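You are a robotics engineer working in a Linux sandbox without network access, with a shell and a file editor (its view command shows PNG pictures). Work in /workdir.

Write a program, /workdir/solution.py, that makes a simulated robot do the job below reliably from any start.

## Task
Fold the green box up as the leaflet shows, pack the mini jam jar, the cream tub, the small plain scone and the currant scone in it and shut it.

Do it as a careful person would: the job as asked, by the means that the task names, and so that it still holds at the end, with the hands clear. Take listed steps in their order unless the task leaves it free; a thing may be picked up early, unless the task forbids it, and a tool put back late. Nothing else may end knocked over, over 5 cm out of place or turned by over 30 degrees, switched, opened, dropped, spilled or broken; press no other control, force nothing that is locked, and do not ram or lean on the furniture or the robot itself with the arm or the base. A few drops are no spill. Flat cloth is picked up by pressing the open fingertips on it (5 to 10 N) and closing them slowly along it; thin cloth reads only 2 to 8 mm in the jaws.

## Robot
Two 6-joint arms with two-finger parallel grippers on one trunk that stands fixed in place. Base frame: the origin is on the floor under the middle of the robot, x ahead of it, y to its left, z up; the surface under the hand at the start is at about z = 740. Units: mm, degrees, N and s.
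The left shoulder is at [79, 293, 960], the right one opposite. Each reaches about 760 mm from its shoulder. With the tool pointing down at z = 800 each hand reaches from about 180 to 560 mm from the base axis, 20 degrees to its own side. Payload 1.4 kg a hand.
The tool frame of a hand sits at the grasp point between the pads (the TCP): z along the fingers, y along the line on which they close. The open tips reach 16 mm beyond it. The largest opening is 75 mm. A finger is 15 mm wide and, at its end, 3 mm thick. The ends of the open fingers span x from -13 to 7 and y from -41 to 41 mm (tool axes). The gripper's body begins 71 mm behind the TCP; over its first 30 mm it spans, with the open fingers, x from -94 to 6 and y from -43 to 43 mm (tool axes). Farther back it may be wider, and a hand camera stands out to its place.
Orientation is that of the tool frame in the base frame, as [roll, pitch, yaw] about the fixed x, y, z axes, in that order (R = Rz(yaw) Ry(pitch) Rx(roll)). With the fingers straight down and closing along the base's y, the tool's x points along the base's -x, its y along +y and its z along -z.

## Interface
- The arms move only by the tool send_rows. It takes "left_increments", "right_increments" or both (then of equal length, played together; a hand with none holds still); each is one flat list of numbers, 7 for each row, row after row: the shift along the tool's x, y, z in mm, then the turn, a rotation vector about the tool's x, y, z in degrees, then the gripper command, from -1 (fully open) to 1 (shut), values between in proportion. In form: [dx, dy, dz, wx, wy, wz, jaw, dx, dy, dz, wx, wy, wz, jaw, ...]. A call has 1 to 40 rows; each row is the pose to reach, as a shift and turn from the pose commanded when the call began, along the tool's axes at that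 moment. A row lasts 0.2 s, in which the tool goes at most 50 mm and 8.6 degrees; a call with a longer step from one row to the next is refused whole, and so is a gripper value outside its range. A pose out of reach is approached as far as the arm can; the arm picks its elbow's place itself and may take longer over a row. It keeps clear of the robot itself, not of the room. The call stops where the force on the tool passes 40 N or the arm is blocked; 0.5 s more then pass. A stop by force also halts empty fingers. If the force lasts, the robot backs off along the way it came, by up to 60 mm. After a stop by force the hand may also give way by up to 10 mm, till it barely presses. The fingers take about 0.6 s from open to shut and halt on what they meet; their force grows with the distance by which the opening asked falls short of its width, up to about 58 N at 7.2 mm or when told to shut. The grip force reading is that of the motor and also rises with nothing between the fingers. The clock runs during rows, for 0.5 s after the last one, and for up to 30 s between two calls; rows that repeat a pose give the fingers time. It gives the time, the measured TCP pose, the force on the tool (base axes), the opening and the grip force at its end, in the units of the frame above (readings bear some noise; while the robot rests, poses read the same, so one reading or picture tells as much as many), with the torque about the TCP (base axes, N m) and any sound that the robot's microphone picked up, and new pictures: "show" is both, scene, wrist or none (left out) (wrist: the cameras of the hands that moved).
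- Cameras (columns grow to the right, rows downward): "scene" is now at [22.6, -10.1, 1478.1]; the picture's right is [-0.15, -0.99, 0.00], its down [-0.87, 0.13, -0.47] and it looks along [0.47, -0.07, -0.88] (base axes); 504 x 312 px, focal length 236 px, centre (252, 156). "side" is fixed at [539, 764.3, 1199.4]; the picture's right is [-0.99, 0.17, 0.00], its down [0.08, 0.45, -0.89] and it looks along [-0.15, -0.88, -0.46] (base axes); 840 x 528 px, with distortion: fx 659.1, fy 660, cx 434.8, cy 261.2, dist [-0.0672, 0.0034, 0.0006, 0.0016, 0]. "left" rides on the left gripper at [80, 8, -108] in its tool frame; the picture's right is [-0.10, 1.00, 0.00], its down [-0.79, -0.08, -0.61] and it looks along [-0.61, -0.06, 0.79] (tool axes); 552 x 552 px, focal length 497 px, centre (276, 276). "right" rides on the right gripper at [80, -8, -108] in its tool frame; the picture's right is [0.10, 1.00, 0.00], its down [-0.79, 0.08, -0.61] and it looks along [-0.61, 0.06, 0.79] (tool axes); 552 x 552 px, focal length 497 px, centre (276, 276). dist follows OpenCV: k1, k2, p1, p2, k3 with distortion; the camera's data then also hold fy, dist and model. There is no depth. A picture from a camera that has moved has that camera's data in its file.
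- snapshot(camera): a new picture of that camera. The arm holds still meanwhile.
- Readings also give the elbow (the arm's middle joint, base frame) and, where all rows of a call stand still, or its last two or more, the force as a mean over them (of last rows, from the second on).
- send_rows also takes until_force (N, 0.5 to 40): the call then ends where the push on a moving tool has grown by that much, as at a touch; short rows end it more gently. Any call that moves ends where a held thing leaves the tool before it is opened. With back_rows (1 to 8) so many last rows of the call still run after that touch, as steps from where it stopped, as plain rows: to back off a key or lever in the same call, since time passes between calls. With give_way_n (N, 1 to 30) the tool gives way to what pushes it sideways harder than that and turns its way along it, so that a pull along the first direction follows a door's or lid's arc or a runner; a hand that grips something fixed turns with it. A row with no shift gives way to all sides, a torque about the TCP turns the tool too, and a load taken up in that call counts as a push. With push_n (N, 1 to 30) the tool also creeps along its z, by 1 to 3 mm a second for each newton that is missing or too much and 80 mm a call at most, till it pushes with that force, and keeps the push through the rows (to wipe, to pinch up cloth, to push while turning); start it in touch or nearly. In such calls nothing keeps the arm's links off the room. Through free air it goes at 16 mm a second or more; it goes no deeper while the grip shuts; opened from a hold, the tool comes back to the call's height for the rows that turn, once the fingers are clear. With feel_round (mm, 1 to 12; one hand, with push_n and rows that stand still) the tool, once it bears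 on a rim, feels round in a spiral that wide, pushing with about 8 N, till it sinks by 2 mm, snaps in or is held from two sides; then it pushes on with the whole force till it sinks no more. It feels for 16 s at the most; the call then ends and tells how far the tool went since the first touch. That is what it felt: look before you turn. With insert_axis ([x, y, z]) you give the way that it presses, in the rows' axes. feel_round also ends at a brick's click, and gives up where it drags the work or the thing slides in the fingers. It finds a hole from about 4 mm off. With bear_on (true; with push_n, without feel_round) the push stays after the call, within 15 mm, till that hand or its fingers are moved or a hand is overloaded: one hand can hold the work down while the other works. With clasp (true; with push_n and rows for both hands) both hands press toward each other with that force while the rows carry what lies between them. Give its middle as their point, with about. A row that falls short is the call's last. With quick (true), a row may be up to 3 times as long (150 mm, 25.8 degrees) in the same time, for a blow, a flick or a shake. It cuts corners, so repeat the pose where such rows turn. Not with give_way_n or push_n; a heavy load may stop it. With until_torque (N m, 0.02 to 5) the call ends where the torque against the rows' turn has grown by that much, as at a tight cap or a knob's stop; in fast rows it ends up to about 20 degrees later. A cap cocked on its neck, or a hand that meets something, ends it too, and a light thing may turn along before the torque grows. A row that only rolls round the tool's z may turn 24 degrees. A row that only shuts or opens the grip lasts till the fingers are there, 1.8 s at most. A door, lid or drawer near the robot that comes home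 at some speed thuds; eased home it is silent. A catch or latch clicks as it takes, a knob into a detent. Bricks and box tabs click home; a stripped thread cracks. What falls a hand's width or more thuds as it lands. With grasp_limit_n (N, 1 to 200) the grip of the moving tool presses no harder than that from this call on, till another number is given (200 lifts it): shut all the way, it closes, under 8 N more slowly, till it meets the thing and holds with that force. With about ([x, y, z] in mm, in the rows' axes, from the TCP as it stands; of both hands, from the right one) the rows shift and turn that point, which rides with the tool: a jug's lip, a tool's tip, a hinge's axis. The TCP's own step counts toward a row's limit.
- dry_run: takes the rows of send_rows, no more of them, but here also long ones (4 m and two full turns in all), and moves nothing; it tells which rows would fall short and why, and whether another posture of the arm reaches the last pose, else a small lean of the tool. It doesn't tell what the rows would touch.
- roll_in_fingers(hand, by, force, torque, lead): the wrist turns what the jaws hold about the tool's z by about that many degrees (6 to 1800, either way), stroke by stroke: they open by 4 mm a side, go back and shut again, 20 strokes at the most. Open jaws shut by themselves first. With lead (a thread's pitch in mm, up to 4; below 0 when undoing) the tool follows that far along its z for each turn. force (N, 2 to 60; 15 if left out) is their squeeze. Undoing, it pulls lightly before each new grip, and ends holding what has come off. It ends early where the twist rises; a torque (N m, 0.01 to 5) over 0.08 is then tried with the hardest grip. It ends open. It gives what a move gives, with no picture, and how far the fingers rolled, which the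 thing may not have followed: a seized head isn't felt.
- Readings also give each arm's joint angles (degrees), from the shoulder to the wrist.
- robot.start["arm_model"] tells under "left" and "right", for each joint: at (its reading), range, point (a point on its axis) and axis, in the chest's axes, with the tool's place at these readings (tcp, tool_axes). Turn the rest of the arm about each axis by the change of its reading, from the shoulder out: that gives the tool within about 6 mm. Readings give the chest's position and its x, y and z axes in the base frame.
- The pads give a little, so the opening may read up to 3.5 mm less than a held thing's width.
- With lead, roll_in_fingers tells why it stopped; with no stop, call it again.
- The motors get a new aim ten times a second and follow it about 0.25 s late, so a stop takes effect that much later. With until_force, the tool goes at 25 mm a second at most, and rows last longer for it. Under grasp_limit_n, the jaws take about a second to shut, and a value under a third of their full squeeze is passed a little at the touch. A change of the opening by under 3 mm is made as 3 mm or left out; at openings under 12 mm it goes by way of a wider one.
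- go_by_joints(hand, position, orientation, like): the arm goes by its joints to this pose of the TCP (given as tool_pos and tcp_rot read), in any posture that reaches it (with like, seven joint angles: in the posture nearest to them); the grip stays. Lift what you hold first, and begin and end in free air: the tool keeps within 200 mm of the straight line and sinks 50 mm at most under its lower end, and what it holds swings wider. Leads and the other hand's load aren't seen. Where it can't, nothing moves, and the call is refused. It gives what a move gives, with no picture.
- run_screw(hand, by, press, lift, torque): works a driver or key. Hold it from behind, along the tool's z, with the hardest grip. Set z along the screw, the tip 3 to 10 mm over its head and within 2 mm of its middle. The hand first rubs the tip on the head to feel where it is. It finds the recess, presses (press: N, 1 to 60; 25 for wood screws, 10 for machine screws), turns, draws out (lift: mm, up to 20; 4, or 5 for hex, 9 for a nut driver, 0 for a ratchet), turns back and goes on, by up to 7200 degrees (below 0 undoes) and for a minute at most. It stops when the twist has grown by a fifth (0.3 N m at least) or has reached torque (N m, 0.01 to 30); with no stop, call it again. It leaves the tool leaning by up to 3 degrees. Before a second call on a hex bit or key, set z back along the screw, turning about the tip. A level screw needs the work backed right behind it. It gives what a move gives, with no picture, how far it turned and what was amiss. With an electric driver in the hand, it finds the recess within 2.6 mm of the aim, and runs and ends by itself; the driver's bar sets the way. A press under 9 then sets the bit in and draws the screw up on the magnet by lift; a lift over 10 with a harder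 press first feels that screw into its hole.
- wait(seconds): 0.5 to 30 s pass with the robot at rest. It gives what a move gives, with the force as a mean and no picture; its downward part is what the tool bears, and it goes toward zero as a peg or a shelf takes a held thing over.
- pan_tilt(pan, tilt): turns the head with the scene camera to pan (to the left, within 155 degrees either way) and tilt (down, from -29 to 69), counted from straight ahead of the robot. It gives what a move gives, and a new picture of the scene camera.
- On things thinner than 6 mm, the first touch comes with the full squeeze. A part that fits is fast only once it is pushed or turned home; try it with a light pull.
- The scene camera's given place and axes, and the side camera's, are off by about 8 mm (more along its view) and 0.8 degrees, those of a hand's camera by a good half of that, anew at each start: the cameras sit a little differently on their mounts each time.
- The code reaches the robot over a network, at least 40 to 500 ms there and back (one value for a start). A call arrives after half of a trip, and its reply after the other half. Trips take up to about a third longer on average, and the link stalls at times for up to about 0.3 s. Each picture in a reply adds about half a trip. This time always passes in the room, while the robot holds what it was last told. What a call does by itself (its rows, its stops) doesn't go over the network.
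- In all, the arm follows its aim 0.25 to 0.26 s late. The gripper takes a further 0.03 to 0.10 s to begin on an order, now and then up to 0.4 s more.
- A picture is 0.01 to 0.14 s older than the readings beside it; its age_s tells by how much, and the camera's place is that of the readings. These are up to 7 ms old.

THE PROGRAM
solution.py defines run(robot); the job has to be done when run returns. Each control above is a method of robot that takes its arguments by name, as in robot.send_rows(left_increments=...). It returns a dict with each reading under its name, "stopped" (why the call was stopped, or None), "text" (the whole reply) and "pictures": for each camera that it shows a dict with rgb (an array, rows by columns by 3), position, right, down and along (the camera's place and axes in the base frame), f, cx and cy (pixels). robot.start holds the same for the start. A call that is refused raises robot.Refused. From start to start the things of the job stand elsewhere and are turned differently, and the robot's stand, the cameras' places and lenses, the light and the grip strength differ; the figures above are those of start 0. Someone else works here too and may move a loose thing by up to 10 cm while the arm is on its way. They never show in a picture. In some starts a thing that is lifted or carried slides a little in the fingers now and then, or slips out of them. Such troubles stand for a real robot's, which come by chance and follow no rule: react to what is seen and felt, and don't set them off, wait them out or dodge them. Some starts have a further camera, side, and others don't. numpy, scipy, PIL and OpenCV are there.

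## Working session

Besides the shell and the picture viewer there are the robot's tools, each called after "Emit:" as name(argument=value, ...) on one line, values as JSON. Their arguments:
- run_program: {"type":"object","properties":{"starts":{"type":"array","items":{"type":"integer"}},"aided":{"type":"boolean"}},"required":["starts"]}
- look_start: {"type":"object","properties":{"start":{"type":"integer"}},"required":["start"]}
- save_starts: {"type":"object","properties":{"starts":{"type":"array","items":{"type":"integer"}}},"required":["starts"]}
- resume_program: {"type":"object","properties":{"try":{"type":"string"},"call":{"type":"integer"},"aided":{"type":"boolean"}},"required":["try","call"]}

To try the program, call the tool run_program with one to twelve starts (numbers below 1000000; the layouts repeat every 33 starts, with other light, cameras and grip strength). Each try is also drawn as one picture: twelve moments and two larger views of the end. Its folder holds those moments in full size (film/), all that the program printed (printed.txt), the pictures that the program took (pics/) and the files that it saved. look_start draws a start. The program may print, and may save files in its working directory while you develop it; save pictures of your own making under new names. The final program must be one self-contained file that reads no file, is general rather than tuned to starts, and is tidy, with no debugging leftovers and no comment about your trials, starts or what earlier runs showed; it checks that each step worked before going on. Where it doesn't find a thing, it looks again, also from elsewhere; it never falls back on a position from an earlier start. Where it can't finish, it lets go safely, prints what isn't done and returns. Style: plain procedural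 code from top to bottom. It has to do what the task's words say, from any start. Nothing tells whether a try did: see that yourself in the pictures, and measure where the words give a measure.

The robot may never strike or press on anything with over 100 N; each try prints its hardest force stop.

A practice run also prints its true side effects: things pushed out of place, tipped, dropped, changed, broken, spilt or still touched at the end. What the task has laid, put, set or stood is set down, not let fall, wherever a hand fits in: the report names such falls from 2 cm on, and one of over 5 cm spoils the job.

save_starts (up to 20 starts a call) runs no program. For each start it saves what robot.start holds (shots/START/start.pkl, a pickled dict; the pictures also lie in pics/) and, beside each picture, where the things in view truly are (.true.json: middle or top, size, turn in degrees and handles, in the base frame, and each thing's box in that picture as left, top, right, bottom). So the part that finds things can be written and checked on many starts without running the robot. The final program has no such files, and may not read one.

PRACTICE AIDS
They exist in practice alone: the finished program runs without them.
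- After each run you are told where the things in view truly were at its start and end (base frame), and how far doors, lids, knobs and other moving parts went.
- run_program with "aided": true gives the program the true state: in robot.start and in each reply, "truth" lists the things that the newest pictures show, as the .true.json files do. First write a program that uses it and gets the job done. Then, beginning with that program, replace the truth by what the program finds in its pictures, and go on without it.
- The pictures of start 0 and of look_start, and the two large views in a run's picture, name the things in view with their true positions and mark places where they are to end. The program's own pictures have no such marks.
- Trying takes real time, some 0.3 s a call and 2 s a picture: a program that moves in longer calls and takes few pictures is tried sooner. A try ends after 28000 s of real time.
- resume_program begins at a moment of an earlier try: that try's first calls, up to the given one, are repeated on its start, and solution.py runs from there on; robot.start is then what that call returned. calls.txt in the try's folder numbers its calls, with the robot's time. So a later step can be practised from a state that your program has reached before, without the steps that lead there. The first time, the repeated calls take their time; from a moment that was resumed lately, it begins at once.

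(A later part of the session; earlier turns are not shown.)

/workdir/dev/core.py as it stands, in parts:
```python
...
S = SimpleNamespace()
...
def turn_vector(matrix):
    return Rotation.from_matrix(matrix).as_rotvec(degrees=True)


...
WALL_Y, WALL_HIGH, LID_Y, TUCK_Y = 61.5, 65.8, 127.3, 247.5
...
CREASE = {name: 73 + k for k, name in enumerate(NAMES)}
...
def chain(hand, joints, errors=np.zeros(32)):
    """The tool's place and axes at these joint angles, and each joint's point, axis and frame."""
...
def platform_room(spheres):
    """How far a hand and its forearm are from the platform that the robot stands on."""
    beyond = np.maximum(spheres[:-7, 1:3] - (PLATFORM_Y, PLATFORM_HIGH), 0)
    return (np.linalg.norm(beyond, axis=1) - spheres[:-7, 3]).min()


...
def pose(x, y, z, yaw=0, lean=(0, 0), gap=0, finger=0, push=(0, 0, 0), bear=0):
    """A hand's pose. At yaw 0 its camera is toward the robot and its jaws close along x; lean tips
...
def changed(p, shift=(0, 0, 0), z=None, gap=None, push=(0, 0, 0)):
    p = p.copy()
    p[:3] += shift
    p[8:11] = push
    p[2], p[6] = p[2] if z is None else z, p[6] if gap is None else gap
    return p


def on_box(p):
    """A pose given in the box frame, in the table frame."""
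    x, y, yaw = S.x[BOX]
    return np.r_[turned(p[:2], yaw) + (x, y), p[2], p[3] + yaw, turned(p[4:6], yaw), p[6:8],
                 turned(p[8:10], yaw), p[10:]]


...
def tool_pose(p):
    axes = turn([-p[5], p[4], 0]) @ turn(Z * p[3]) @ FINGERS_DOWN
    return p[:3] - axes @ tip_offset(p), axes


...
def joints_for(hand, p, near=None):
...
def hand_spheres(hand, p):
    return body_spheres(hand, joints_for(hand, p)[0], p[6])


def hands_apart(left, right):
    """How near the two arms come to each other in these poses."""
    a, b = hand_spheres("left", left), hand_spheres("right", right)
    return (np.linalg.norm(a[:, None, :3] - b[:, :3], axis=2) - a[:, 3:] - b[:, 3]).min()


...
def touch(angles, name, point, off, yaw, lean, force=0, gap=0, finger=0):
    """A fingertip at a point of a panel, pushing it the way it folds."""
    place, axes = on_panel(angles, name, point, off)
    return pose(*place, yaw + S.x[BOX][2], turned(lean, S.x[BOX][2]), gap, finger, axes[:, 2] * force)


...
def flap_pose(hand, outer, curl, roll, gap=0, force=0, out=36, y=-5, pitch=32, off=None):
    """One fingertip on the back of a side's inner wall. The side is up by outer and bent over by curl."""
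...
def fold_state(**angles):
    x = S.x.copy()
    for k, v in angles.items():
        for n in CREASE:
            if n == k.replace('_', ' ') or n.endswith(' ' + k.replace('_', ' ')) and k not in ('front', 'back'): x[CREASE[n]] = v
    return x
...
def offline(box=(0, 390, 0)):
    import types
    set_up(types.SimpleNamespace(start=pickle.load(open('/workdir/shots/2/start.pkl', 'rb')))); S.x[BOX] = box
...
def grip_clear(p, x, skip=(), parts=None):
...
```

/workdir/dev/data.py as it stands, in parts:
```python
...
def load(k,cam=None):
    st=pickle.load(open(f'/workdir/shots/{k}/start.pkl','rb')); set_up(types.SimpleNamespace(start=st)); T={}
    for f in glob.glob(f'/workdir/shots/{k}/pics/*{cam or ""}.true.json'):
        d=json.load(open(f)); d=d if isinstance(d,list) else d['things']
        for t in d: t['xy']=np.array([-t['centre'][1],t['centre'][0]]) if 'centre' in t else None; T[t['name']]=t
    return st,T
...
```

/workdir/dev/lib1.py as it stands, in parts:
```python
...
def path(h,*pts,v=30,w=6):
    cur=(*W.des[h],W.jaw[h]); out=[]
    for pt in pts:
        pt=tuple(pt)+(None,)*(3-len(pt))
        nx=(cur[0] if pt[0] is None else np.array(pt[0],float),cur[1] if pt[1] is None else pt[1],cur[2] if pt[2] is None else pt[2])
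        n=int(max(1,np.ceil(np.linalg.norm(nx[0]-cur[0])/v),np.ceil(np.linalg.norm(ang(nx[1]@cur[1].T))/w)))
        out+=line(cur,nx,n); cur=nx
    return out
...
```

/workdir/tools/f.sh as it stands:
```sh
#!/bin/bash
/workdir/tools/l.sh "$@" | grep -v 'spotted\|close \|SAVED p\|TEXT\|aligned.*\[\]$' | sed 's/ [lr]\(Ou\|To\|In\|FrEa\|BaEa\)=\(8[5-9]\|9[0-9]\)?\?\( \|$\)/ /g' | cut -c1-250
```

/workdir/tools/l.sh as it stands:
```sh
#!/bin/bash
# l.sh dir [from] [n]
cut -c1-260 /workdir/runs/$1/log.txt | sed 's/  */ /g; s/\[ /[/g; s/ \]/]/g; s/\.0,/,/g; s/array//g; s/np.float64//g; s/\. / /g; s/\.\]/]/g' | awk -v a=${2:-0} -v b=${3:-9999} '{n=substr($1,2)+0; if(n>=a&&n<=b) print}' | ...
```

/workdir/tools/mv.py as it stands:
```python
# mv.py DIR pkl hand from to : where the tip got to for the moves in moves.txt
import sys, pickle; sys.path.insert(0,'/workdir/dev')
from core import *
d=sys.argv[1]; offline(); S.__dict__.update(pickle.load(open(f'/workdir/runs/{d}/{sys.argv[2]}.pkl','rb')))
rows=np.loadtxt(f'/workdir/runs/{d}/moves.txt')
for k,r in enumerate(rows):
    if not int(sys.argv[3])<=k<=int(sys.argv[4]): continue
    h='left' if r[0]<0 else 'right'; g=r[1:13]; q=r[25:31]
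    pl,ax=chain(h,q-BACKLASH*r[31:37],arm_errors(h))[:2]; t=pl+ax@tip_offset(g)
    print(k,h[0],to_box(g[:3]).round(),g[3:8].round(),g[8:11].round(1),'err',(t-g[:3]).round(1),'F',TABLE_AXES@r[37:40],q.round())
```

```bash
cd /workdir && python3 tools/mv.py 092_start347 back 0 254 | grep ' l .*\[0. 0. 0.\]' | awk '{printf "%s ", $1; for(i=1;i<=NF;i++) if($i=="err"){printf "%s %s %s %s| ", $(i+1),$(i+2),$(i+3),$(i+4)}}' | sed 's/ F|/|/g' | fold -w 220; echo; python3 tools/mv.py 092_start347 back 44 52;  python3 tools/mv.py 092_start347 right 196 208
```

```text
0 [ 3.8 -5.7 0.6]| 1 [ 0.9 -1.9 3.5]| 2 [-1.2 0.8 -2.1]| 3 [ 0.5 -1.1 0.1]| 4 [ 1.2 -2.5 -0.6]| 5 [ 3.2 0.1 -3.| 12 [-2.7 -4.8 -1.3]| 13 [-1.9 -1.7 -0. ]| 14 [-1.4 -1.6 0.1]| 15 [-0.9 -2.2 -2.6]| 16 [-1.2 -2.4 -3.5]| 17 
[ 0.3 -2.4 -1.2]| 18 [-1.1 -2. 0.1]| 19 [-1.1 -1.2 -0. ]| 20 [-2.1 -2.6 -4.3]| 21 [ 1.8 -3.8 2.3]| 35 [-2.3 -2.8 4.1]| 36 [ 1.1 -1.7 0.| 37 [ 0.9 -1.5 1.| 38 [ 1.4 -1.8 -0.7]| 39 [ 1.7 -2.4 -4.3]| 40 [ 0.3 -0.8 0.4]| 41 
[-0.7 -1.5 0.5]| 42 [-0.9 -1.5 0.6]| 43 [-2.4 -2.8 -5.9]| 44 [-1.7 -1.2 2.5]| 56 [-6.9 3.8 3.1]| 62 [-6.9 4.7 1.1]| 64 [-1.4 4.9 2.4]| 66 [-7.5 4.3 1.6]| 72 [-8.8 5.3 0.5]| 74 [-3.8 2.7 0.7]| 76 [-7.8 6.4 -0.3]| 77 [-5.7
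 6.2 4. ]| 78 [-7.2 6.6 1.9]| 79 [-6.7 6.2 1.6]| 80 [-7.7 7. 0.7]| 81 [-5.7 4.8 -1.5]| 88 [-5.8 6.5 4.9]| 89 [-5.9 6.9 11.3]| 107 [-7.2 6.7 -3. ]| 108 [-6.9 6.9 2.9]| 118 [-5.6 6.8 3.4]| 119 [-5.6 7.3 18. ]| 139 [-7.3 5.
9 -3.6]| 140 [-6.2 5.3 1.8]| 151 [-6.3 5.4 0.6]| 153 [-5.4 5.9 -0.7]| 154 [-6.9 5.3 0.3]| 155 [-6.6 6.3 3.3]| 156 [-11.5 6.7 -0.1]| 158 [-8.2 6.2 -2. ]| 159 [-6.3 5.9 -1.1]| 161 [-7.1 3.1 0.3]| 162 [-10.9 3.5 -0.6]| 165 
[-7.5 4.6 -1. ]| 166 [-7.1 5.3 1.1]| 167 [-7.6 5.7 1. ]| 168 [-7.2 6.9 2.2]| 169 [-3.2 6.4 2.4]| 172 [-6.8 6.1 -1.5]| 173 [-6.8 5.2 -1.7]| 174 [-6. 8. 1.7]| 175 [-7.9 7.2 2.9]| 176 [-3.8 6.2 3.3]| 179 [-7.2 5.8 -1.2]| 18
0 [-5.1 5.1 -1.2]| 181 [-8.6 8.1 0.9]| 182 [-6.2 6.7 2.8]| 183 [-2.5 6.2 3. ]| 186 [-6.3 6.5 -1.5]| 187 [-7.2 5.2 -1.7]| 190 [-5.4 5.1 0.4]| 191 [-7.4 6.8 0. ]| 192 [-7.1 7. -0.1]| 193 [-7.6 6.5 -0.6]| 194 [-8.8 5.2 2.3]
| 195 [-5.6 3.4 -2.4]| 196 [-6. 6.2 -0.1]| 197 [-4.6 7.7 1. ]| 203 [-6.5 7.9 -0.3]| 214 [-9. 6.2 -6.5]| 215 [-11.5 4.4 -5.1]| 216 [-11.1 0.3 -2.7]| 217 [-10.3 1.5 -1.7]| 225 [ 7.4 46.1 43.1]| 226 [15.3 49.5 44.1]| 227 [1
5.3 49.8 45.5]| 233 [ 8.8 53.6 42.9]| 234 [13. 54.7 46.3]| 235 [12.6 55.2 46.6]| 241 [ 7. 56.1 46.4]| 242 [10.1 56.8 49.7]| 243 [10.2 57.1 50.6]| 249 [-8.5 67.2 53.6]| 250 [-11.7 4.4 -7.1]| 251 [-8.2 5. 0.9]| 
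44 l [-355. -111.  280.] [  0.   0. -30.  75.   0.] [0. 0. 0.] err [-1.7 -1.2  2.5] F [-1.1  1.3  0.3] [-36. -19. 109.  65.  73. -31.]
45 r [332.  73. 150.] [ 5.  0. -5. 75.  0.] [0. 0. 0.] err [1.5 0.5 1.3] F [0.8 2.7 1.3] [ 4. 43. 62. 68. 90. -1.]
46 r [326. 102.  58.] [  5.   3. -32.  75.   0.] [0. 0. 0.] err [ 2.7  0.8 -0.8] F [ 0.2 -0.4  2.1] [  5.  32. 108.   7.  90.  -0.]
47 r [326. 102.  12.] [  5.   3. -32.  75.   0.] [0. 0. 0.] err [ 2.4  2.8 -2.2] F [ 1.1 -0.2  2.7] [  5.  39. 109.  -2.  90.  -0.]
48 r [326. 102.  12.] [  5.   3. -32.   0.   0.] [0. 0. 0.] err [ 2.2  2.6 -3.3] F [-0.1 -1.3  2.6] [  5.  39. 109.  -2.  90.  -0.]
49 r [326. 102.  58.] [  5.   3. -32.   0.   0.] [0. 0. 0.] err [ 3.  -0.3 -4.7] F [-0.7  0.3 -3.4] [  5.  33. 107.   8.  90.  -0.]
50 r [423.  57.  66.] [ -8.  -4. -32.   0.   0.] [0. 0. 0.] err [ 4.9 -2.4 -5.1] F [ 0.   3.8 -2.3] [ -9.  25. 118.   5.  89.  -1.]
51 r [423.  57.  11.] [ -8.  -4. -32.   0.   0.] [0. 0. 0.] err [ 5.5 -3.4 -1.3] F [ 0.7 -2.4  3.5] [ -9.  33. 121.  -6.  89.  -1.]
52 r [423.  57.  11.] [ -8.  -4. -32.  53.   0.] [0. 0. 0.] err [ 5.2 -3.4 -0.8] F [0.5 1.8 0.1] [ -9.  33. 121.  -6.  89.  -1.]
196 l [-57. -69.  36.] [-96. -19. -27.  40.   0.] [0. 0. 0.] err [-6.3  6.4 -1.1] F [-0.6 -3.5  0.2] [ 41.  12. 151. -17.  93. -55.]
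197 l [-57. -69.  36.] [-96. -19. -27.   0.   0.] [0. 0. 0.] err [-4.9  7.9  0.1] F [-0.6 -1.8  0.9] [ 41.  12. 151. -17.  93. -55.]
198 l [-53. -66.  40.] [-90. -18.  -2.   0.   0.] [ 0.  0. -7.] err [-9.7  6.3 -5.7] F [-1.  -2.3  6.2] [ 31.  22. 125.  22.  76. -56.]
199 r [138. -79.  43.] [-24.  12.  -8.   0.   0.] [0. 0. 0.] err [-3.7 -2.4  2.7] F [ 1.4 -1.4  5.9] [ 32.  23. 124.  19.  83.  57.]
200 r [ 60. -48.  43.] [16. 12. -8.  0.  0.] [-0.3 -2.5 -0.1] err [ 4.8 -2.8 -0.7] F [-0.9  5.5  0. ] [42. 38. 96. 32. 85. 26.]
201 r [109. -17. 110.] [-2. 12. -8.  0.  0.] [0. 0. 0.] err [-0.2  0.2 -0.8] F [-0.5 -0.1 -1.6] [32. 30. 94. 42. 84. 35.]
202 r [206. -31. 150.] [76.  6.  0. 75.  0.] [0. 0. 0.] err [-1.3 -0.2 -0.9] F [-2.2  2.4  0.2] [ 30.  22.  95.  59.  84. -46.]
203 l [-53. -66.  85.] [-90. -18.  -2.   0.   0.] [0. 0. 0.] err [-6.8  7.8 -0.2] F [ 1.1  1.8 -1.7] [ 31.  15. 120.  34.  76. -56.]
204 r [255.   3.  14.] [-13.  46. -31.   0.  -1.] [0. 0. 0.] err [ 0.   2.  -1.3] F [ 0.1 -1.5  2.8] [ -6.  38. 138. -33.  44.  22.]
205 l [-53. -66.  40.] [-90. -18.  -2.   0.   0.] [  0.   0. -12.] err [-10.9   2.9  -6.1] F [ 1.   1.7 15.5] [ 31.  22. 125.  23.  76. -56.]
206 r [ 94.   3. 115.] [-13.  46. -31.   0.  -1.] [-1.1 -0.  -0.4] err [ 1.1  4.2 -7.6] F [ 3.6 -3.7  1.4] [ 24.  20. 135. -27.  65.  49.]
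207 r [232.   3. 144.] [-13.  46. -31.   0.  -1.] [0. 0. 0.] err [ 2.5  2.3 -4.8] F [-1.2 -0.5 -1.5] [ -2.   9. 136.  -4.  47.  27.]
208 r [205. -32. 150.] [76.  6.  0. 75.  0.] [0. 0. 0.] err [ 0.4  1.8 -4.7] F [ 2.7 -2.9 -1.4] [ 30.  23.  95.  59.  85. -45.]
```

```bash
cd /workdir && cat > /tmp/t1.py <<'EOF'
import sys, pickle; sys.path.insert(0,'/workdir/dev')
from core import *
offline(); S.__dict__.update(pickle.load(open('/workdir/runs/092_start347/right.pkl','rb')))
S.x[CREASE['right outer']]=0
for roll,pitch in ((50,28),(50,24),(46,28),(50,32),(45,24)):
    p=changed(flap_pose('right',0,0,roll,0,0,42,0,pitch,0),3*Z)
    print(roll,pitch,p.round(1)); print([c for c in grip_clear(p,S.x) if c[2]=='table'], platform_room(hand_spheres('right',p)), joints_for('right',p))
    pl,ax=tool_pose(p)
    print('tip corners', [(pl+ax@v)[2].round(1) for v in ((7.5,2.5,16),(7.5,-2.5,16),(-4,2.5,16),(-4,-2.5,16))], 'camera', (pl+ax@(87,0,-108)).round())
print(S.things)
EOF
python3 /tmp/t1.py; python3 tools/mv.py 092_start347 right 0 254 | grep ' r .* 46\. -3[01]\.' ; for s in 353 352 337 333 339; do python3 tools/mv.py 092_start$s right 0 400 | grep '4[56]\. -3[012]\. .* 0\. .*\[0. 0. 0.\]' | awk -v s=$s '{print s, $0}' | head -5; done
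```

```text
50 28 [154.4 394.1   4.5 -12.6  45.9 -31.1   0.   -1.    0.    0.    0.    0. ]
[(14, 'camera', 'table'), (17, 'plate', 'table'), (53, 'root', 'table')] 75.59952278541977 (array([  1.2,  40.9, 140.8, -43.1,  47.6,  29.8]), np.float64(34.22569835880134))
tip corners [np.float64(4.8), np.float64(0.9), np.float64(8.2), np.float64(4.4)] camera [209. 261.  49.]
50 24 [154.4 394.1   4.5 -10.7  47.  -26.6   0.   -1.    0.    0.    0.    0. ]
[(18, 'plate', 'table'), (21, 'camera', 'table'), (50, 'root', 'table')] 81.09183477536243 (array([  0.7,  40.7, 136.5, -33.5,  45.4,  26. ]), np.float64(38.486694256979064))
tip corners [np.float64(5.0), np.float64(1.1), np.float64(8.0), np.float64(4.2)] camera [216. 267.  55.]
46 28 [154.4 394.1   4.5 -11.4  42.3 -30.5   0.   -1.    0.    0.    0.    0. ]
[(18, 'camera', 'table'), (22, 'plate', 'table'), (59, 'root', 'table')] 75.50053450607811 (array([  2.8,  38.2, 140.9, -39.3,  51.8,  28.1]), np.float64(34.12350955955864))
tip corners [np.float64(4.5), np.float64(0.9), np.float64(8.3), np.float64(4.7)] camera [206. 261.  53.]
50 32 [154.4 394.1   4.5 -14.6  44.5 -35.5   0.   -1.    0.    0.    0.    0. ]
[(8, 'camera', 'table'), (15, 'plate', 'table'), (55, 'root', 'table')] 70.74184111035063 (array([  1.8,  41.8, 144.6, -52.7,  50.2,  33.3]), np.float64(30.38284988173487))
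tip corners [np.float64(4.5), np.float64(0.7), np.float64(8.5), np.float64(4.6)] camera [202. 257.  43.]
45 24 [154.4 394.1   4.5  -9.4  42.4 -26.    0.   -1.    0.    0.    0.    0. ]
[(25, 'camera', 'table'), (26, 'plate', 'table'), (58, 'root', 'table')] 81.04913332367528 (array([  2.8,  37.6, 136.6, -29.3,  50.7,  24.4]), np.float64(38.44232618735566))
tip corners [np.float64(4.7), np.float64(1.2), np.float64(8.0), np.float64(4.5)] camera [211. 267.  60.]
{'jar': array([362.6, 458.7]), 'tub': array([362.4, 338.1]), 'first scone': array([-406.9,  527.9]), 'second scone': array([-291.5,  639.1])}
204 r [255.   3.  14.] [-13.  46. -31.   0.  -1.] [0. 0. 0.] err [ 0.   2.  -1.3] F [ 0.1 -1.5  2.8] [ -6.  38. 138. -33.  44.  22.]
206 r [ 94.   3. 115.] [-13.  46. -31.   0.  -1.] [-1.1 -0.  -0.4] err [ 1.1  4.2 -7.6] F [ 3.6 -3.7  1.4] [ 24.  20. 135. -27.  65.  49.]
207 r [232.   3. 144.] [-13.  46. -31.   0.  -1.] [0. 0. 0.] err [ 2.5  2.3 -4.8] F [-1.2 -0.5 -1.5] [ -2.   9. 136.  -4.  47.  27.]
353 158 l [-248.    6.   14.] [ 13. -45. -32.   0.   1.] [0. 0. 0.] err [-0.5  0.9 -0.8] F [-0.1 -1.   1.9] [-22.  37. 132.  -9.  36.  -2.]
353 159 l [-212.    6.    4.] [ 13. -45. -32.   0.   1.] [0. 0. 0.] err [-3.9  1.4 -2.6] F [-3.   0.6  1.4] [-15.  38. 137. -23.  40.   8.]
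353 162 l [-225.    6.  144.] [ 13. -45. -32.   0.   1.] [0. 0. 0.] err [-1.6 -0.1  0.2] F [ 1.2 -0.5 -2.8] [-18.  10. 130.  16.  38.   3.]
353 196 r [260.  -2.  14.] [-14.  45. -32.   0.  -1.] [0. 0. 0.] err [ 1.4  0.8 -0.3] F [ 0.3 -1.9  2. ] [-14.  36. 137. -19.  42.  15.]
353 197 r [224.  -1.   4.] [-14.  45. -32.   0.  -1.] [0. 0. 0.] err [ 4.1  0.7 -2.5] F [ 3.1 -0.3  2.7] [ -7.  39. 141. -32.  46.  24.]
352 133 l [-248.   12.   14.] [ 12. -46. -31.   0.   1.] [0. 0. 0.] err [-1.3  1.7  0.1] F [ 0.9 -0.8  1.5] [-16.  37. 133. -13.  36.   9.]
352 134 l [-212.   11.    4.] [ 12. -46. -31.   0.   1.] [0. 0. 0.] err [-5.8  0.2 -2.9] F [-3.2 -1.1  1.2] [-10.  39. 138. -27.  40.  18.]
352 137 l [-225.   11.  144.] [ 12. -46. -31.   0.   1.] [0. 0. 0.] err [-0.8  1.3 -0.9] F [ 0.7  0.7 -2.2] [-12.  10. 131.  11.  38.  15.]
352 171 r [258.   0.  14.] [-13.  46. -31.   0.  -1.] [0. 0. 0.] err [0.3 0.9 0.2] F [ 1.2 -1.3 -0.5] [-21.  39. 131.  -4.  38.   7.]
352 172 r [222.   0.   4.] [-13.  46. -31.   0.  -1.] [0. 0. 0.] err [ 6.1  0.9 -1.3] F [ 4.8 -1.2  2.7] [-15.  40. 136. -17.  41.  16.]
337 138 l [-251.    5.   14.] [ 13. -46. -31.   0.   1.] [0. 0. 0.] err [-1.6  3.3  1.4] F [ 2.3 -2.7  2.2] [-17.  36. 135. -16.  39.   6.]
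337 139 l [-215.    4.    4.] [ 13. -46. -31.   0.   1.] [0. 0. 0.] err [-3.2  0.6 -1.9] F [-3.3  0.1  0.4] [-10.  38. 140. -30.  42.  16.]
337 142 l [-228.    5.  144.] [ 13. -46. -31.   0.   1.] [0. 0. 0.] err [-1.4  0.4  1.7] F [ 0.7  0.9 -2.2] [-13.   8. 133.  10.  40.  11.]
337 169 r [256.  -4.  14.] [-14.  45. -32.   0.  -1.] [0. 0. 0.] err [ 0.4 -1.6 -1.8] F [-2.2 -2.6  3. ] [-22.  36. 136. -12.  35.   1.]
337 170 r [220.  -3.   4.] [-14.  45. -32.   0.  -1.] [0. 0. 0.] err [ 4.7 -3.1 -1.3] F [ 4.1 -2.3  4.6] [-15.  38. 141. -26.  37.  11.]
333 150 l [-245.   14.   14.] [ 13. -46. -31.   0.   1.] [0. 0. 0.] err [ 0.9 -1.9  0.6] F [ 1.9 -2.3  1.4] [-29.  39. 125.   6.  34. -16.]
333 151 l [-209.   13.    4.] [ 13. -46. -31.   0.   1.] [0. 0. 0.] err [-2.5 -0.6 -1.8] F [-2.6 -1.5  1.7] [-23.  39. 132.  -9.  35.  -6.]
333 154 l [-222.   13.  144.] [ 13. -46. -31.   0.   1.] [0. 0. 0.] err [-1.7  0.7 -0.3] F [ 1.  -0.2 -2. ] [-26.  14. 124.  27.  35. -10.]
333 188 r [263.   0.  14.] [-13.  46. -31.   0.  -1.] [0. 0. 0.] err [1.5 1.8 1.6] F [ 0.1 -0.8  2.2] [ -6.  36. 140. -32.  44.  19.]
333 189 r [227.   1.   4.] [-13.  46. -31.   0.  -1.] [0. 0. 0.] err [10.4  3.2 -2. ] F [ 5.8 -0.5  3.5] [  0.  39. 142. -41.  49.  27.]
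339 132 l [-248.    7.   14.] [ 13. -46. -31.   0.   1.] [0. 0. 0.] err [-1.9  3.  -0.9] F [ 0.7 -0.9  1.9] [-13.  36. 137. -24.  39.  13.]
339 133 l [-212.    7.    4.] [ 13. -46. -31.   0.   1.] [0. 0. 0.] err [-4.7  0.9 -3.3] F [-3.4  0.   2.9] [ -6.  39. 141. -36.  44.  21.]
339 136 l [-225.    7.  144.] [ 13. -46. -31.   0.   1.] [0. 0. 0.] err [-1.7  1.5  1.3] F [ 0.7  0.6 -2.7] [ -8.   7. 135.   3.  42.  18.]
339 170 r [260.  -2.  14.] [-14.  45. -32.   0.  -1.] [0. 0. 0.] err [ 0.1 -1.3  0.6] F [-0.5 -1.3  1.8] [-26.  37. 131.  -2.  35.  -4.]
339 171 r [224.  -2.   4.] [-14.  45. -32.   0.  -1.] [0. 0. 0.] err [ 4.7  1.5 -0.6] F [ 2.7 -0.2  1.4] [-19.  38. 136. -17.  38.   5.]
```

```bash
cd /workdir && cat > /tmp/t2.py <<'EOF'
import sys, pickle; sys.path.insert(0,'/workdir/dev')
from core import *
offline((0,400,0))
def at(angle, force=0):
    gap, x, y = (np.interp(angle, (25, 90, 150), v) for v in ((72, 42, 32), (24, 26, 26), (-33, -30, -29)))
    return touch({"floor": 0, "front": angle}, "front", (38, -WALL_Y - 47), -2, 88, (x, y), force, gap, -1)
for px,py,lean in ((-25,30,(-15,8)),(-25,20,(-15,8)),(-35,20,(-15,8)),(-35,15,(-15,12)),(-30,20,(-18,12))):
    p=on_box(pose(px,py,3,0,lean,70))
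    print(px,py,lean,[round(hands_apart(p,at(a))) for a in (25,60,90,120,140,155,165)], [ [c for c in grip_clear(p,fold_state(front=a)) if c[2]=='Fr'][:1] for a in (140,160,168)], joints_for('left',p)[1].round())
EOF
python3 /tmp/t2.py; for s in 352 337 333 339; do grep -A22 'SAVED back' runs/092_start$s/log.txt | grep -v TIGHT | awk '/sweep/{printf "%s:%s/%s ", $3,$5,$7; next} {print substr($0,1,150)}' | head -8; done
```

```text
-25 30 (-15, 8) [40, 40, 35, 27, 23, 23, 23] [[], [(24, 'tip', 'Fr')], [(21, 'tip', 'Fr')]] 31.0
-25 20 (-15, 8) [35, 36, 32, 27, 25, 23, 22] [[(28, 'finger', 'Fr')], [(15, 'finger', 'Fr')], [(11, 'tip', 'Fr')]] 34.0
-35 20 (-15, 8) [44, 44, 41, 36, 33, 32, 30] [[(28, 'finger', 'Fr')], [(15, 'finger', 'Fr')], [(11, 'tip', 'Fr')]] 35.0
-35 15 (-15, 12) [46, 45, 41, 36, 34, 32, 29] [[(25, 'finger', 'Fr')], [(11, 'finger', 'Fr')], [(8, 'finger', 'Fr')]] 29.0
-30 20 (-18, 12) [50, 49, 44, 38, 35, 33, 30] [[(30, 'finger', 'Fr')], [(15, 'tip', 'Fr')], [(11, 'tip', 'Fr')]] 30.0
#147 SAVED back
#153 aligned [-3.  9. -1.] []
#153 CMP  [  2.1 407.9   2.8] d[-10.9  11.2   0.8] Fl=0/5 Fr=31/25 Ba=16 lOu=0/3 rBaEa=90
#153  r tip [  41.  -110.5   20.9] err [ 2.1 -4.7 -3.1] F [-1.  -2.  -4.2] gap 69.4 
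46:13.4/2.5 43:0.3/4.3 55:-4.8/5.0 74:1.8/5.2 85:-0.0/6.0 98:-3.1/6.7 115:-4.6/7.0 133:-4.9/6.8 152:4.4/5.5 160:6.8/8.3 165:7.7/9 165:2.2/9 #171 aligned [ 2.2 12.8  3.8] [('floor', 16, 15), ('front', 86, 84), ('left front ear', -36, -33)]
#171 CMP  [  7.  414.1   7.4] d[-10.    9.5   0.4] Fl=17 Fr=83 Ba=16? lFrEa=-31 rFrEa=-34 rBaEa=90?
#171 SAVED front
#174 front r tip [ 58.  -50.3  73. ] err [ 0.  -0.5 -1.6] F [-0.2  1.   1.3] gap 2.3 
#156 SAVED back
#162 aligned [0.  6.8 1. ] []
#162 CMP  [ -0.2 408.1   3. ] d[-4.2 -5.7  0. ] Fl=0/5 Fr=29/21 Ba=17 lOu=0/2 rBaEa=91/89
#162  r tip [  38.9 -111.9   20.4] err [ 2.9 -5.8 -3.6] F [ 0.2 -1.9 -3.2] gap 69.4 
46:13.3/2.5 43:2.5/4.2 53:-7.8/5.1 75:-1.2/5.2 90:-4.4/5.7 108:-4.3/6.0 126:-3.2/6.0 143:1.2/5.7 155:5.6/6.9 161:7.8/9 165:7.9/9 165:3.5/9 #180 aligned [2.2 6.8 2.7] [('floor', 17, 18), ('front', 86, 84), ('left front ear', -36, -30)]
#180 CMP  [  3.3 413.1   6.1] d[-2.7 -6.2  0.1] Fl=17 Fr=86? Ba=17? lFrEa=-30/-31 rFrEa=-33 rBaEa=91
#180 SAVED front
#183 front r tip [ 58.8 -50.7  72.5] err [ 1.1 -3.1 -2.5] F [ 1.5 -1.9  0.4] gap 2.3 
#163 SAVED back
#169 aligned [-1.5  5.2  0. ] []
#169 CMP  [-62.6 409.    2. ] d[-1.6 -2.  -1. ] Fl=0/2 Fr=33/30 Ba=15 rBaEa=90
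#169  r tip [  38.1 -110.9   22.5] err [ 2.5 -2.2 -1.5] F [-1.2 -0.5 -5. ] gap 69.2 
46:8.9/2.5 48:4.3/4.0 56:-4.3/5.0 74:-2.3/5.3 90:-1.0/5.7 104:-2.5/6.3 120:-4.0/6.6 138:0.8/6.3 150:5.7/7.3 156:7.5/9 160:8.7/9 162:8.9/9 165:6.5/9 165:4.7/9 #189 aligned [-0.8  6.8  2. ] [('floor', 15, 15), ('front', 86, 87), ('left front ear', -36, -30)]
#189 CMP  [-60.2 413.1   4.9] d[-1.2 -3.8 -0.1] Fl=15 Fr=90 Ba=15? lFrEa=-30/-34 rFrEa=-34 rBaEa=90
#189 SAVED front
#192 front r tip [ 57.3 -48.2  70.6] err [-0.6 -0.7 -0.1] F [-0.4  0.9  2.7] gap 2.3 
#148 SAVED back
#154 aligned [-0.8  6.   0. ] []
#154 CMP  [ 31.4 404.9   1.1] d[-1.6 -5.   0.1] Fl=0/3 Fr=31/28 Ba=17 lOu=0/2 rBaEa=92/89
#154  r tip [  38.1 -110.    22.3] err [ 2.6 -2.9 -1.7] F [ 0.7 -0.7 -4.2] gap 69.1 
46:6.3/2.5 51:-1.5/3.7 66:-1.2/4.2 81:-0.6/4.8 94:-2.9/5.4 111:-4.8/5.7 130:-3.1/5.6 147:2.5/5.1 156:5.9/7.4 162:7.4/9 165:3.8/9 #171 aligned [3.  6.8 2.2] [('floor', 17, 18), ('front', 86, 87), ('left front ear', -36, -33)]
#171 CMP  [ 34.4 408.3   4.2] d[ 0.4 -6.3  0.2] Fl=17 Fr=85? Ba=17? lFrEa=-31 rFrEa=-32 rBaEa=92/89
#171 SAVED front
#174 front r tip [ 58.1 -50.1  74.5] err [ 0.2 -1.8 -0. ] F [ 0.6 -0.8  2.2] gap 2.4 
```

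```bash
cd /workdir && tools/f.sh 092_start346 92 140 | cut -c1-230; tools/f.sh 092_start359 30 400 | cut -c1-200 | grep -v 'BEND\|CMP' | head -70
```

```text
#92 CMP [83.3 399.7 0.1] d[-1.7 -0.3 0.1]
#94 CMP [83.4 399.7 0.1] d[-1.6 -0.3 0.1]
#96 CMP [83.2 399.8 0.1] d[-1.8 -0.2 0.1]
#98 CMP [83.2 399.9 0.1] d[-1.8 -0.1 0.1]
#99 SAVED laid_out
#103 EXTRA {'stopped in row 1 (left hand)': 'the arm was blocked (hand on something outside); the commanded pose is now the measured one'}
#103 STOP stand_by/travel stopped in row 1 (left hand): the arm was blocked (hand on something outside); the commanded pose is now the measured one []
#107 CMP [85.4 398.6 0.3] d[-0.6 -0.4 0.3]
#109 edge r tip [154.4 89.1 1] err [-3 0.1 -0] F [7.9 -7.8 8.1] gap 0.0 
#114 CMP [72.4 399.8 3.1] d[-1.6 -0.2 0.1]
#116 edge r tip [155.7 85.8 1] err [-1.5 -3.3 -0] F [8.5 -0.4 6.9] gap 0.0 
#121 CMP [59.2 398.3 5.1] d[-1.8 0.3 0.1]
#123 edge r tip [155.4 85.2 1] err [-1.7 -4 -0] F [7.3 -2.7 8] gap 0.0 
#128 CMP [35.5 392.2 6.9] d[-1.5 0.2 -0.1]
#130 edge r tip [155.2 87.8 0.4] err [-2.1 -1.5 -0.6] F [8.3 -6.2 7.8] gap 0.0 
#130 TIGHT right platform 177 arms 8 [166.6 497.8 39.8 6.9 -12.1 -1.5 0]
#131 TIGHT right platform 177 arms 8 [166.6 497.8 39.8 6.9 -12.1 -1.5 0]
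#135 CMP [9.8 384.9 9.1] d[-1.2 -0.1 0.1] rBaEa=7
#137 TIGHT right platform 213 arms 7 [105.9 501.6 41.3 17.9 33.3 -4.8 0]
#137 TIGHT right platform 213 arms -7 [95.2 499.9 43.5 19.7 28.7 -5.5 0]
#137 TIGHT right platform 211 arms -24 [84.4 498.2 42.8 21.5 24 -6.3 0]
#137 TIGHT right platform 208 arms -30 [74.1 496.5 39.4 23.2 19.4 -7 0]
#137 TIGHT right platform 205 arms -23 [65 495 33.3 25 19.4 -7 0]
#137 TIGHT right platform 202 arms -24 [57.8 493.9 25.1 26.8 19.4 -7 0]
#137 TIGHT right platform 199 arms -28 [53 493.1 15.3 28.5 19.4 -7 0]
#137 TIGHT right platform 197 arms -31 [51.6 492.9 10.3 29.4 19.4 -7 0]
#137 TIGHT right platform 197 arms -31 [51.6 492.9 10.3 29.4 19.4 -7 0]
#138 STOP start_back_wall/fold_back_ear None ['right hand out of reach, approached as far as the arm can: row 8 (row 8: the arm would meet the other arm; short by 6.0 mm and 2.0 degrees)']
#138 TIGHT right platform 202 arms -24 [57.8 493.9 25.1 26.8 19.4 -7 0]
#138 TIGHT right platform 208 arms -30 [74.1 496.5 39.4 23.2 19.4 -7 0]
#138 TIGHT right platform 213 arms -7 [95.2 499.9 43.5 19.7 28.7 -5.5 0]
#139 STOP start_back_wall/fold_back_ear None ['right hand out of reach, approached as far as the arm can: row 1 (row 1: the arm would meet the other arm; short by 24.0 mm and 4.0 degrees)']
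#139 TIGHT right platform 223 arms 6 [82.8 497.9 150 22.1 25.6 -6 0]
#34 site [-130 395 0]
#34 SAVED cal
#36 grasp jar 1.5 right 7 22
#42 grasp jar 1.8 right 12 22
#48 closed jar r tip [264.7 -338.5 10] err [-0.2 -1.9 -2] F [-0.4 -1.2 1.8] gap 42.5 
#49 park jar [284 412] 4 22
#51 put jar r tip [304.5 -378.2 10.1] err [1.4 -3.7 -0.9] F [-0.6 -1.1 1.2] gap 42.5 
#55 grasp first scone 4.9 left 74 42
#61 closed first scone l tip [-310.4 17.8 10.1] err [0.4 -2.9 -1.9] F [-0.3 0.3 1] gap 42.5 
#62 park first scone [-508 640] 36 42
#64 put first scone l tip [-121.2 334 11.4] err [0.2 -1.6 0.4] F [1.6 -3.7 0.9] gap 42.2 
#68 grasp second scone 3.8 left 20 47
#75 closed second scone l tip [-196.5 161.6 11] err [0.5 -0.6 -1] F [-0.7 -0.2 2.5] gap 42.0 
#76 park second scone [-616 652] 94 47
#78 put second scone l tip [-189.2 415.8 10.7] err [2.4 -1.3 -0.3] F [5.4 -10.4 2.3] gap 42.0 
#82 grasp first scone 4.3 left 18 42
#90 closed first scone l tip [-116.4 339.2 11.6] err [-0.2 -0.3 -0.4] F [1.2 -4.7 1.7] gap 38.9 
#91 park first scone [-508 640] 19 42
#93 put first scone l tip [-119.6 334.7 11.8] err [-0.5 -0.8 0.8] F [0.2 -0.7 2] gap 38.9 
#97 grasp first scone 4.3 left 18 42
#105 closed first scone l tip [-117.2 333.8 12.6] err [-1.1 0.3 0.6] F [0.8 -1.7 2.1] gap 41.3 
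#106 park first scone [-508 628] 19 42
#108 put first scone l tip [-128.3 326.7 12.7] err [-1.4 -0.6 1.7] F [1.3 -1 1.7] gap 41.3 
#112 grasp tub 7.2 right 135 47
#118 closed tub r tip [-81.6 -275.4 10.8] err [1.2 -0.8 -1.2] F [-0.8 0.9 1.4] gap 51.1 
#119 park tub [368 340] 33 47
#121 put tub r tip [320.4 -483.1 8.5] err [-1.1 -3.3 -2.5] F [-0.8 0.6 2.9] gap 51.1 
#125 pair [([-335., 619., 3., 0., -23., -25]), ([-149., 437., 3., 0., 29., -3])]
#129 dragged [-195 479.2 42.8] -> [-193.3 461.2 28.5]
#132 pair [([-310., 629., 3., 0., -25., -25]), ([-156., 419., 3., 0., 20., -25])]
#136 dragged [-192.1 465.1 34] -> [-181.4 431.7 22.7]
#139 pair [([-330., 370., 3., 0., -25., 0]), ([-165., 538., 3., 0., 27., -32])]
#143 dragged [-181.6 441.3 25.8] -> [-165.8 408.2 12.9]
#146 pair [([-331., 374., 3., 0., -25., 0]), ([-15., 469., 3., 90., 0., -25])]
#150 dragged [-166 417.1 14] -> [-130 395 0]
#179 pair [([-297., 394., 3., 0., -25., 0]), ([33., 415., 3., 0., 20., -25])]
#183 dragged [-131.6 402.7 3.1] -> [-130 395 0]
#186 pair [([-305., 389., 3., 0., -25., 0]), ([-128., 376., 3., 0., 25., 0])]
#190 dragged [-144.5 430.7 14.2] -> [-130 395 0]
#193 pair [([-302., 394., 3., 0., -25., 0]), ([-126., 375., 3., 0., 25., 0])]
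#197 dragged [-140.8 430.3 12.7] -> [-130 395 0]
#200 pair [([-300., 397., 3., 0., -25., 0]), ([-124., 371., 3., 0., 25., 0])]
#204 dragged [-137.7 427.5 10.9] -> [-130 395 0]
#207 pair [([-298., 399., 3., 0., -25., 0]), ([25., 466., 3., 90., 0., -25])]
#211 dragged [-135.6 426.1 9.7] -> [-130 395 0]
#214 pair [([-295., 401., 3., 0., -25., 0]), ([32., 442., 3., 90., 0., -25])]
#218 dragged [-131.2 417.3 5.9] -> [-130 395 0]
#221 pair [([-294., 401., 3., 0., -25., 0]), ([34., 435., 3., 90., 0., -25])]
#225 dragged [-130.2 414.3 5] -> [-130 395 0]
#228 pair [([-294., 400., 3., 0., -25., 0]), ([34., 430., 3., 90., 0., -25])]
#232 dragged [-130.1 411.7 4.3] -> [-130 395 0]
#235 SAVED laid_out
#242 EXTRA {'the right forearm leant on something, up to 9 N': ''}
#243 EXTRA {'the right forearm leant on something, up to 16 N': '', 'stopped in row 10 (right hand)': 'the force on the tool passed its limit at 40 N (the readings are from after the stop); the comman
#243 STOP start_back_wall/draw_up_ear stopped in row 10 (right hand): the force on the tool passed its limit at 40 N (the readings are from after the stop); the commanded pose is now the measured one 
#243 edge r tip [114.7 86.1 3.6] err [0 0 0] F [0.9 -2.1 2.9] gap 0.0 
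#250 EXTRA {'the right forearm leant on something, up to 6 N': ''}
#251 EXTRA {'the right forearm leant on something, up to 11 N': ''}
#251 edge r tip [135 85.4 2.3] err [-21.9 -5.9 1.3] F [6.9 -4.9 6.1] gap 0.0 
#257 EXTRA {'the right forearm leant on something, up to 7 N': ''}
#258 EXTRA {'the right forearm leant on something, up to 9 N': ''}
#258 edge r tip [137.9 84.5 3.2] err [-18.9 -6.5 2.2] F [3.5 0 5.3] gap 0.0 
#265 edge r tip [155.2 87.6 0.7] err [-2 -1.6 -0.3] F [4.9 5.9 6.7] gap 0.0 
#272 edge r tip [154.9 87.8 0.2] err [-2.4 -1.5 -0.8] F [7.8 -3.4 6.9] gap 0.0 
#279 edge r tip [154.9 86.9 1] err [-2.2 -2.5 -0] F [3.5 6.8 8.4] gap 0.0 
#286 edge r tip [154.5 86.9 0.8] err [-2.4 -2.6 -0.2] F [6.2 3.4 7.1] gap 0.0 
#294 edge r tip [155 84.4 0.7] err [-1.2 -5.1 -0.3] F [8.5 -2.7 7.7] gap 0.0 
#300 FAILED <run_path>.Failed: no ear of the flat box could be lifted ['run:2066', 'fold_box:1738', 'start_back_wall:1554']
#300 SAVED failed
#301 STOP run/withdraw None ['left hand out of reach, approached as far as the arm can: row 17 (row 17: joint 4 at its end (1 is at the shoulder); short by 10.0 mm and 0.0 degrees)']
```

```bash
cd /workdir && cat > /tmp/t3.py <<'EOF'
import sys, pickle; sys.path.insert(0,'/workdir/dev')
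from core import *
offline()
for s in (346,353,352,337,333,339,347):
    rows=np.loadtxt(f'/workdir/runs/092_start{s}/moves.txt'); out=[]
    for k,r in enumerate(rows):
        h='left' if r[0]<0 else 'right'; c=r[19:25]; q=r[25:31]
        a,A=chain(h,c)[:2]; b,B=chain(h,q)[:2]
        out.append((round(np.linalg.norm(a-b)),k,h[0],(c-q).round(1).tolist(),r[9:12].round().tolist(), round(np.linalg.norm(turn_vector(A@B.T)))))
    print(s)
    for o in sorted(out)[::-1][:3]: print('   ',o)
EOF
python3 /tmp/t3.py; grep -h "blocked" runs/0[4-9]*/log.txt | grep -o "blocked[^;]*" | sort | uniq -c
```

```text
346
    (123, 56, 'l', [-0.2, 10.4, 3.9, -5.5, 8.6, -2.1], [0.0, 0.0, -25.0], 12)
    (59, 81, 'l', [5.1, 5.9, 6.8, -8.1, 10.1, 1.6], [0.0, 0.0, 0.0], 11)
    (39, 74, 'r', [2.4, 2.1, 1.5, -2.8, -4.9, 1.2], [-6.0, -1.0, -6.0], 5)
353
    (104, 220, 'l', [-0.3, 4.6, 3.4, 11.4, -1.0, -0.3], [0.0, 0.0, -17.0], 20)
    (102, 206, 'r', [0.1, 5.2, 2.7, 11.6, -5.0, -0.5], [0.0, 0.0, -15.0], 20)
    (100, 228, 'l', [-1.0, 5.4, 3.7, 8.8, -0.8, -0.3], [0.0, 0.0, -24.0], 18)
352
    (109, 102, 'l', [-0.1, 9.7, 3.9, -7.4, 9.0, -2.8], [0.0, 0.0, -25.0], 11)
    (107, 76, 'l', [-0.1, 9.3, 4.2, -7.2, 9.2, -2.4], [0.0, 0.0, -25.0], 11)
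    (100, 181, 'r', [0.6, 4.3, 3.0, 12.0, -4.1, 1.0], [0.0, 0.0, -15.0], 19)
337
    (107, 107, 'l', [-0.2, 9.6, 3.5, -7.2, 8.7, -2.5], [0.0, 0.0, -25.0], 10)
    (106, 76, 'l', [-0.5, 9.0, 4.7, -7.7, 8.4, -2.4], [0.0, 0.0, -25.0], 10)
    (102, 179, 'r', [-0.1, 4.4, 2.8, 12.5, -4.7, -0.4], [0.0, 0.0, -15.0], 20)
333
    (94, 198, 'r', [1.1, 4.5, 2.1, 11.2, -5.2, -1.1], [0.0, 0.0, -15.0], 19)
    (93, 117, 'l', [-0.3, 8.6, 4.0, -9.5, 7.8, -2.8], [0.0, 0.0, -25.0], 9)
    (93, 86, 'l', [-0.3, 8.2, 4.6, -9.7, 7.9, -2.4], [0.0, 0.0, -25.0], 9)
339
    (111, 102, 'l', [-0.2, 9.6, 3.9, -7.1, 8.8, -2.7], [0.0, 0.0, -25.0], 11)
    (110, 76, 'l', [-0.3, 9.4, 4.0, -6.5, 8.6, -2.4], [0.0, 0.0, -25.0], 11)
    (103, 180, 'r', [0.3, 4.6, 3.1, 12.0, -3.6, 0.2], [0.0, 0.0, -15.0], 20)
347
    (169, 247, 'l', [1.8, 7.4, 4.3, 21.2, -2.9, 0.9], [0.0, 0.0, -24.0], 33)
    (166, 239, 'l', [2.0, 7.2, 4.4, 20.6, -1.3, 0.7], [0.0, 0.0, -24.0], 32)
    (162, 231, 'l', [1.8, 7.5, 3.9, 20.1, -1.1, 0.4], [0.0, 0.0, -24.0], 31)
     14 blocked
      2 blocked (forearm on something outside)
      2 blocked (hand on something outside)
```

View /workdir/runs/092_start359/film.png

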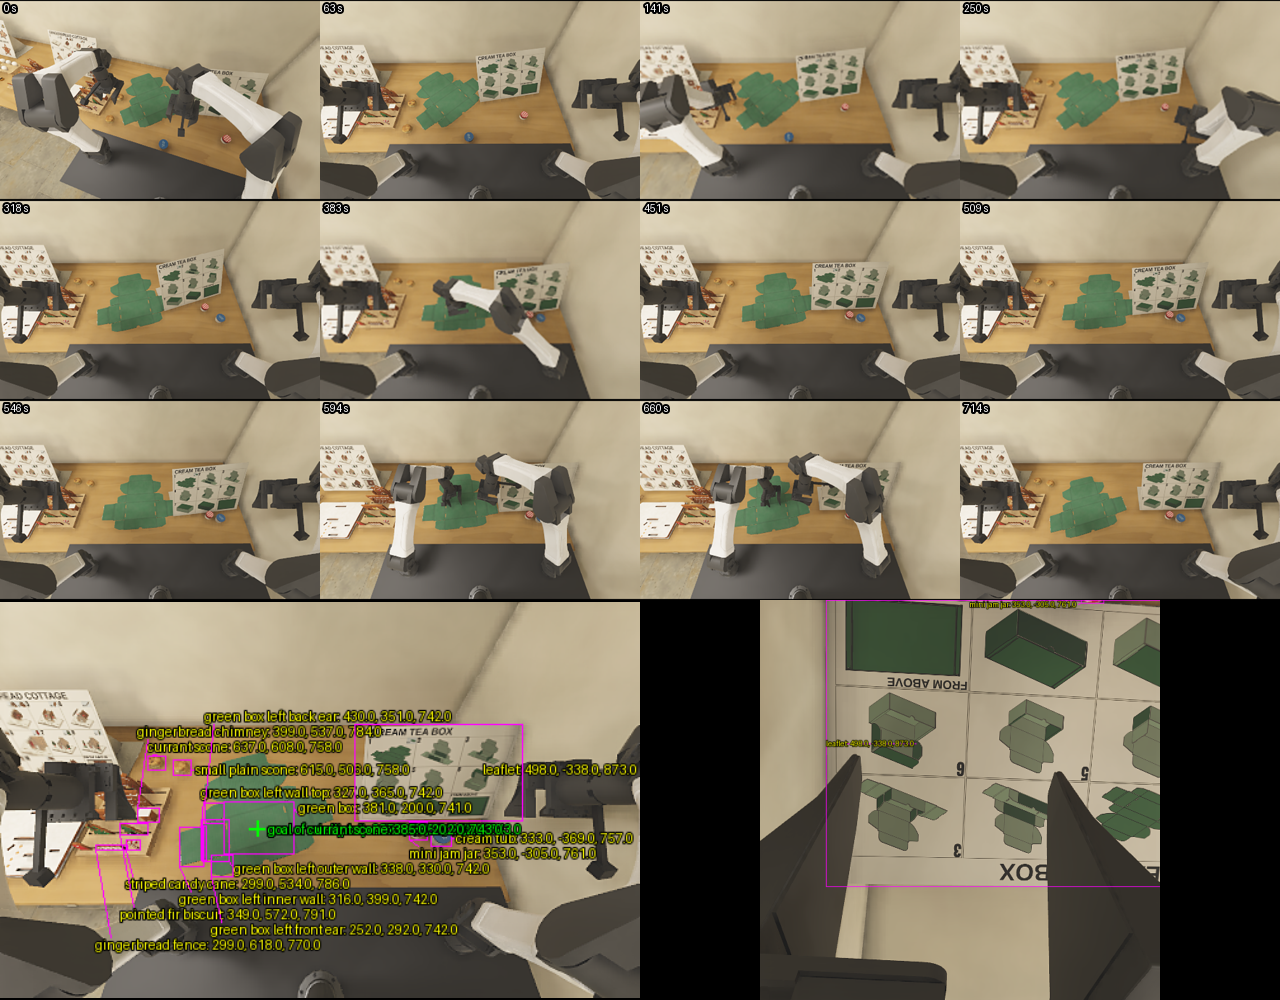

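```bash
cd /workdir && cat > /tmp/t4.py <<'EOF'
import json,glob
for s in range(33):
    T={}
    for f in glob.glob(f'/workdir/shots/{s}/pics/*.true.json')+glob.glob(f'/workdir/shots/{s}/*.true.json'):
        d=json.load(open(f)); d=d if isinstance(d,list) else d.get('things',d)
        for t in d: T[t['name']]=t
    if s==29: print([ (k,{a:b for a,b in v.items() if a!='box'}) for k,v in T.items() if 'leaf' in k or 'sheet' in k or 'stand' in k]); print(list(T))
EOF
python3 /tmp/t4.py | cut -c1-1800; cat dev/world.py
```

```text
[]
['green box', 'mini jam jar', 'green box inside', 'cream tub', 'small plain scone', 'currant scone', 'green box left inner wall', 'green box left wall top', 'green box left outer wall', 'green box left front ear', 'striped candy cane', 'green box front wall', 'green box left back ear', 'gingerbread chimney', 'pointed fir biscuit', 'green box right front ear']
"""layouts from the saved starts: obstacles by the gingerbread stand's place"""
import sys; sys.path.insert(0,'/workdir/dev')
import numpy as np
ITEMS={'cane':(86,-100,31,8,84),'fence':(2,-100,75,7,53),'fir':(48,-50,60,7,94),'fir2':(-48,-50,60,7,83),'chimney':(83,0,36,28,67),'side':(-31,0,128,7,81),'roof':(0,50,136,7,108),'gable':(0,100,136,7,142),'rack':(0,0,210,240,22)}
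def boxes(s):
    x,y=s; B={'rack '+n:((x+a-w/2,y+b-d/2,0),(x+a+w/2,y+b+d/2,h)) for n,(a,b,w,d,h) in ITEMS.items()}
    x0,y0=35+1.29*(x+620),592+1.35*(y-399)
    for i in range(6): B[f'leaflet {i}']=((x0,y0+30*i,0),(x0+430,y0+200,22+43*i))
    B['leaflet r']=((x0+220,y0-25,0),(x0+440,y0+30,30))
    B.update({'gleaf':((x-420,y+190,0),(x+30,y+330,290)),'board':((x-420,y-200,0),(x-160,y+80,20)),'wall':((x+1160,-500,-500),(x+2000,1500,1500))})
    return B
def wood(s,eye,P):
    x,y=s; ok=(P[...,0]<x+1145)&(P[...,1]>y-250)&(P[...,1]<y+400)
    d=np.dstack([P,np.zeros(P.shape[:2])])-eye
    for n,(lo,hi) in boxes(s).items():
        a,b=(np.array(lo)-eye)/d,(np.array(hi)-eye)/d
        t0,t1=np.minimum(a,b).max(-1),np.maximum(a,b).min(-1); ok&=~((t0<=t1)&(t0<1.001)&(t1>0))
    return ok
```

```bash
cd /workdir && ls runs/092_start359/pics | grep scene.png | tr '\n' ' ' | cut -c1-900; echo; grep -n 'snapshot' runs/092_start359/calls.txt | sed -n '25,60p' | awk '{printf "%s@%s ", $1,$2}'; cat runs/092_start359/printed.txt | cut -c1-600
```

```text
000_scene.png 003_scene.png 004_scene.png 020_scene.png 041_scene.png 042_scene.png 043_scene.png 044_scene.png 052_scene.png 068_scene.png 085_scene.png 102_scene.png 120_scene.png 137_scene.png 152_scene.png 159_scene.png 160_scene.png 167_scene.png 168_scene.png 175_scene.png 176_scene.png 183_scene.png 184_scene.png 197_scene.png 211_scene.png 212_scene.png 218_scene.png 219_scene.png 225_scene.png 226_scene.png 232_scene.png 233_scene.png 239_scene.png 240_scene.png 246_scene.png 247_scene.png 253_scene.png 254_scene.png 260_scene.png 261_scene.png 267_scene.png 268_scene.png 273_scene.png 281_scene.png 288_scene.png 295_scene.png 302_scene.png 309_scene.png 316_scene.png 323_scene.png 331_scene.png 

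57:57@106.1 59:59@109.5 68:68@130.8 71:71@137.6 73:73@141.0 82:82@163.6 85:85@170.6 88:88@175.2 97:97@193.2 100:100@200.2 103:103@204.9 112:112@222.4 114:114@228.8 116:116@232.1 125:125@256.4 131:131@275.8 132:132@276.7 138:138@295.8 139:139@296.8 145:145@317.0 146:146@318.0 152:152@337.4 153:153@338.4 155:155@342.4 157:157@346.1 159:159@349.7 161:161@354.8 163:163@360.2 165:165@363.5 167:167@368.4 169:169@372.2 171:171@375.8 174:174@382.8 176:176@388.1 178:178@392.7 179:179@393.6 Not done: the box is not folded, packed, shut. Reason: no ear of the flat box could be lifted.
```

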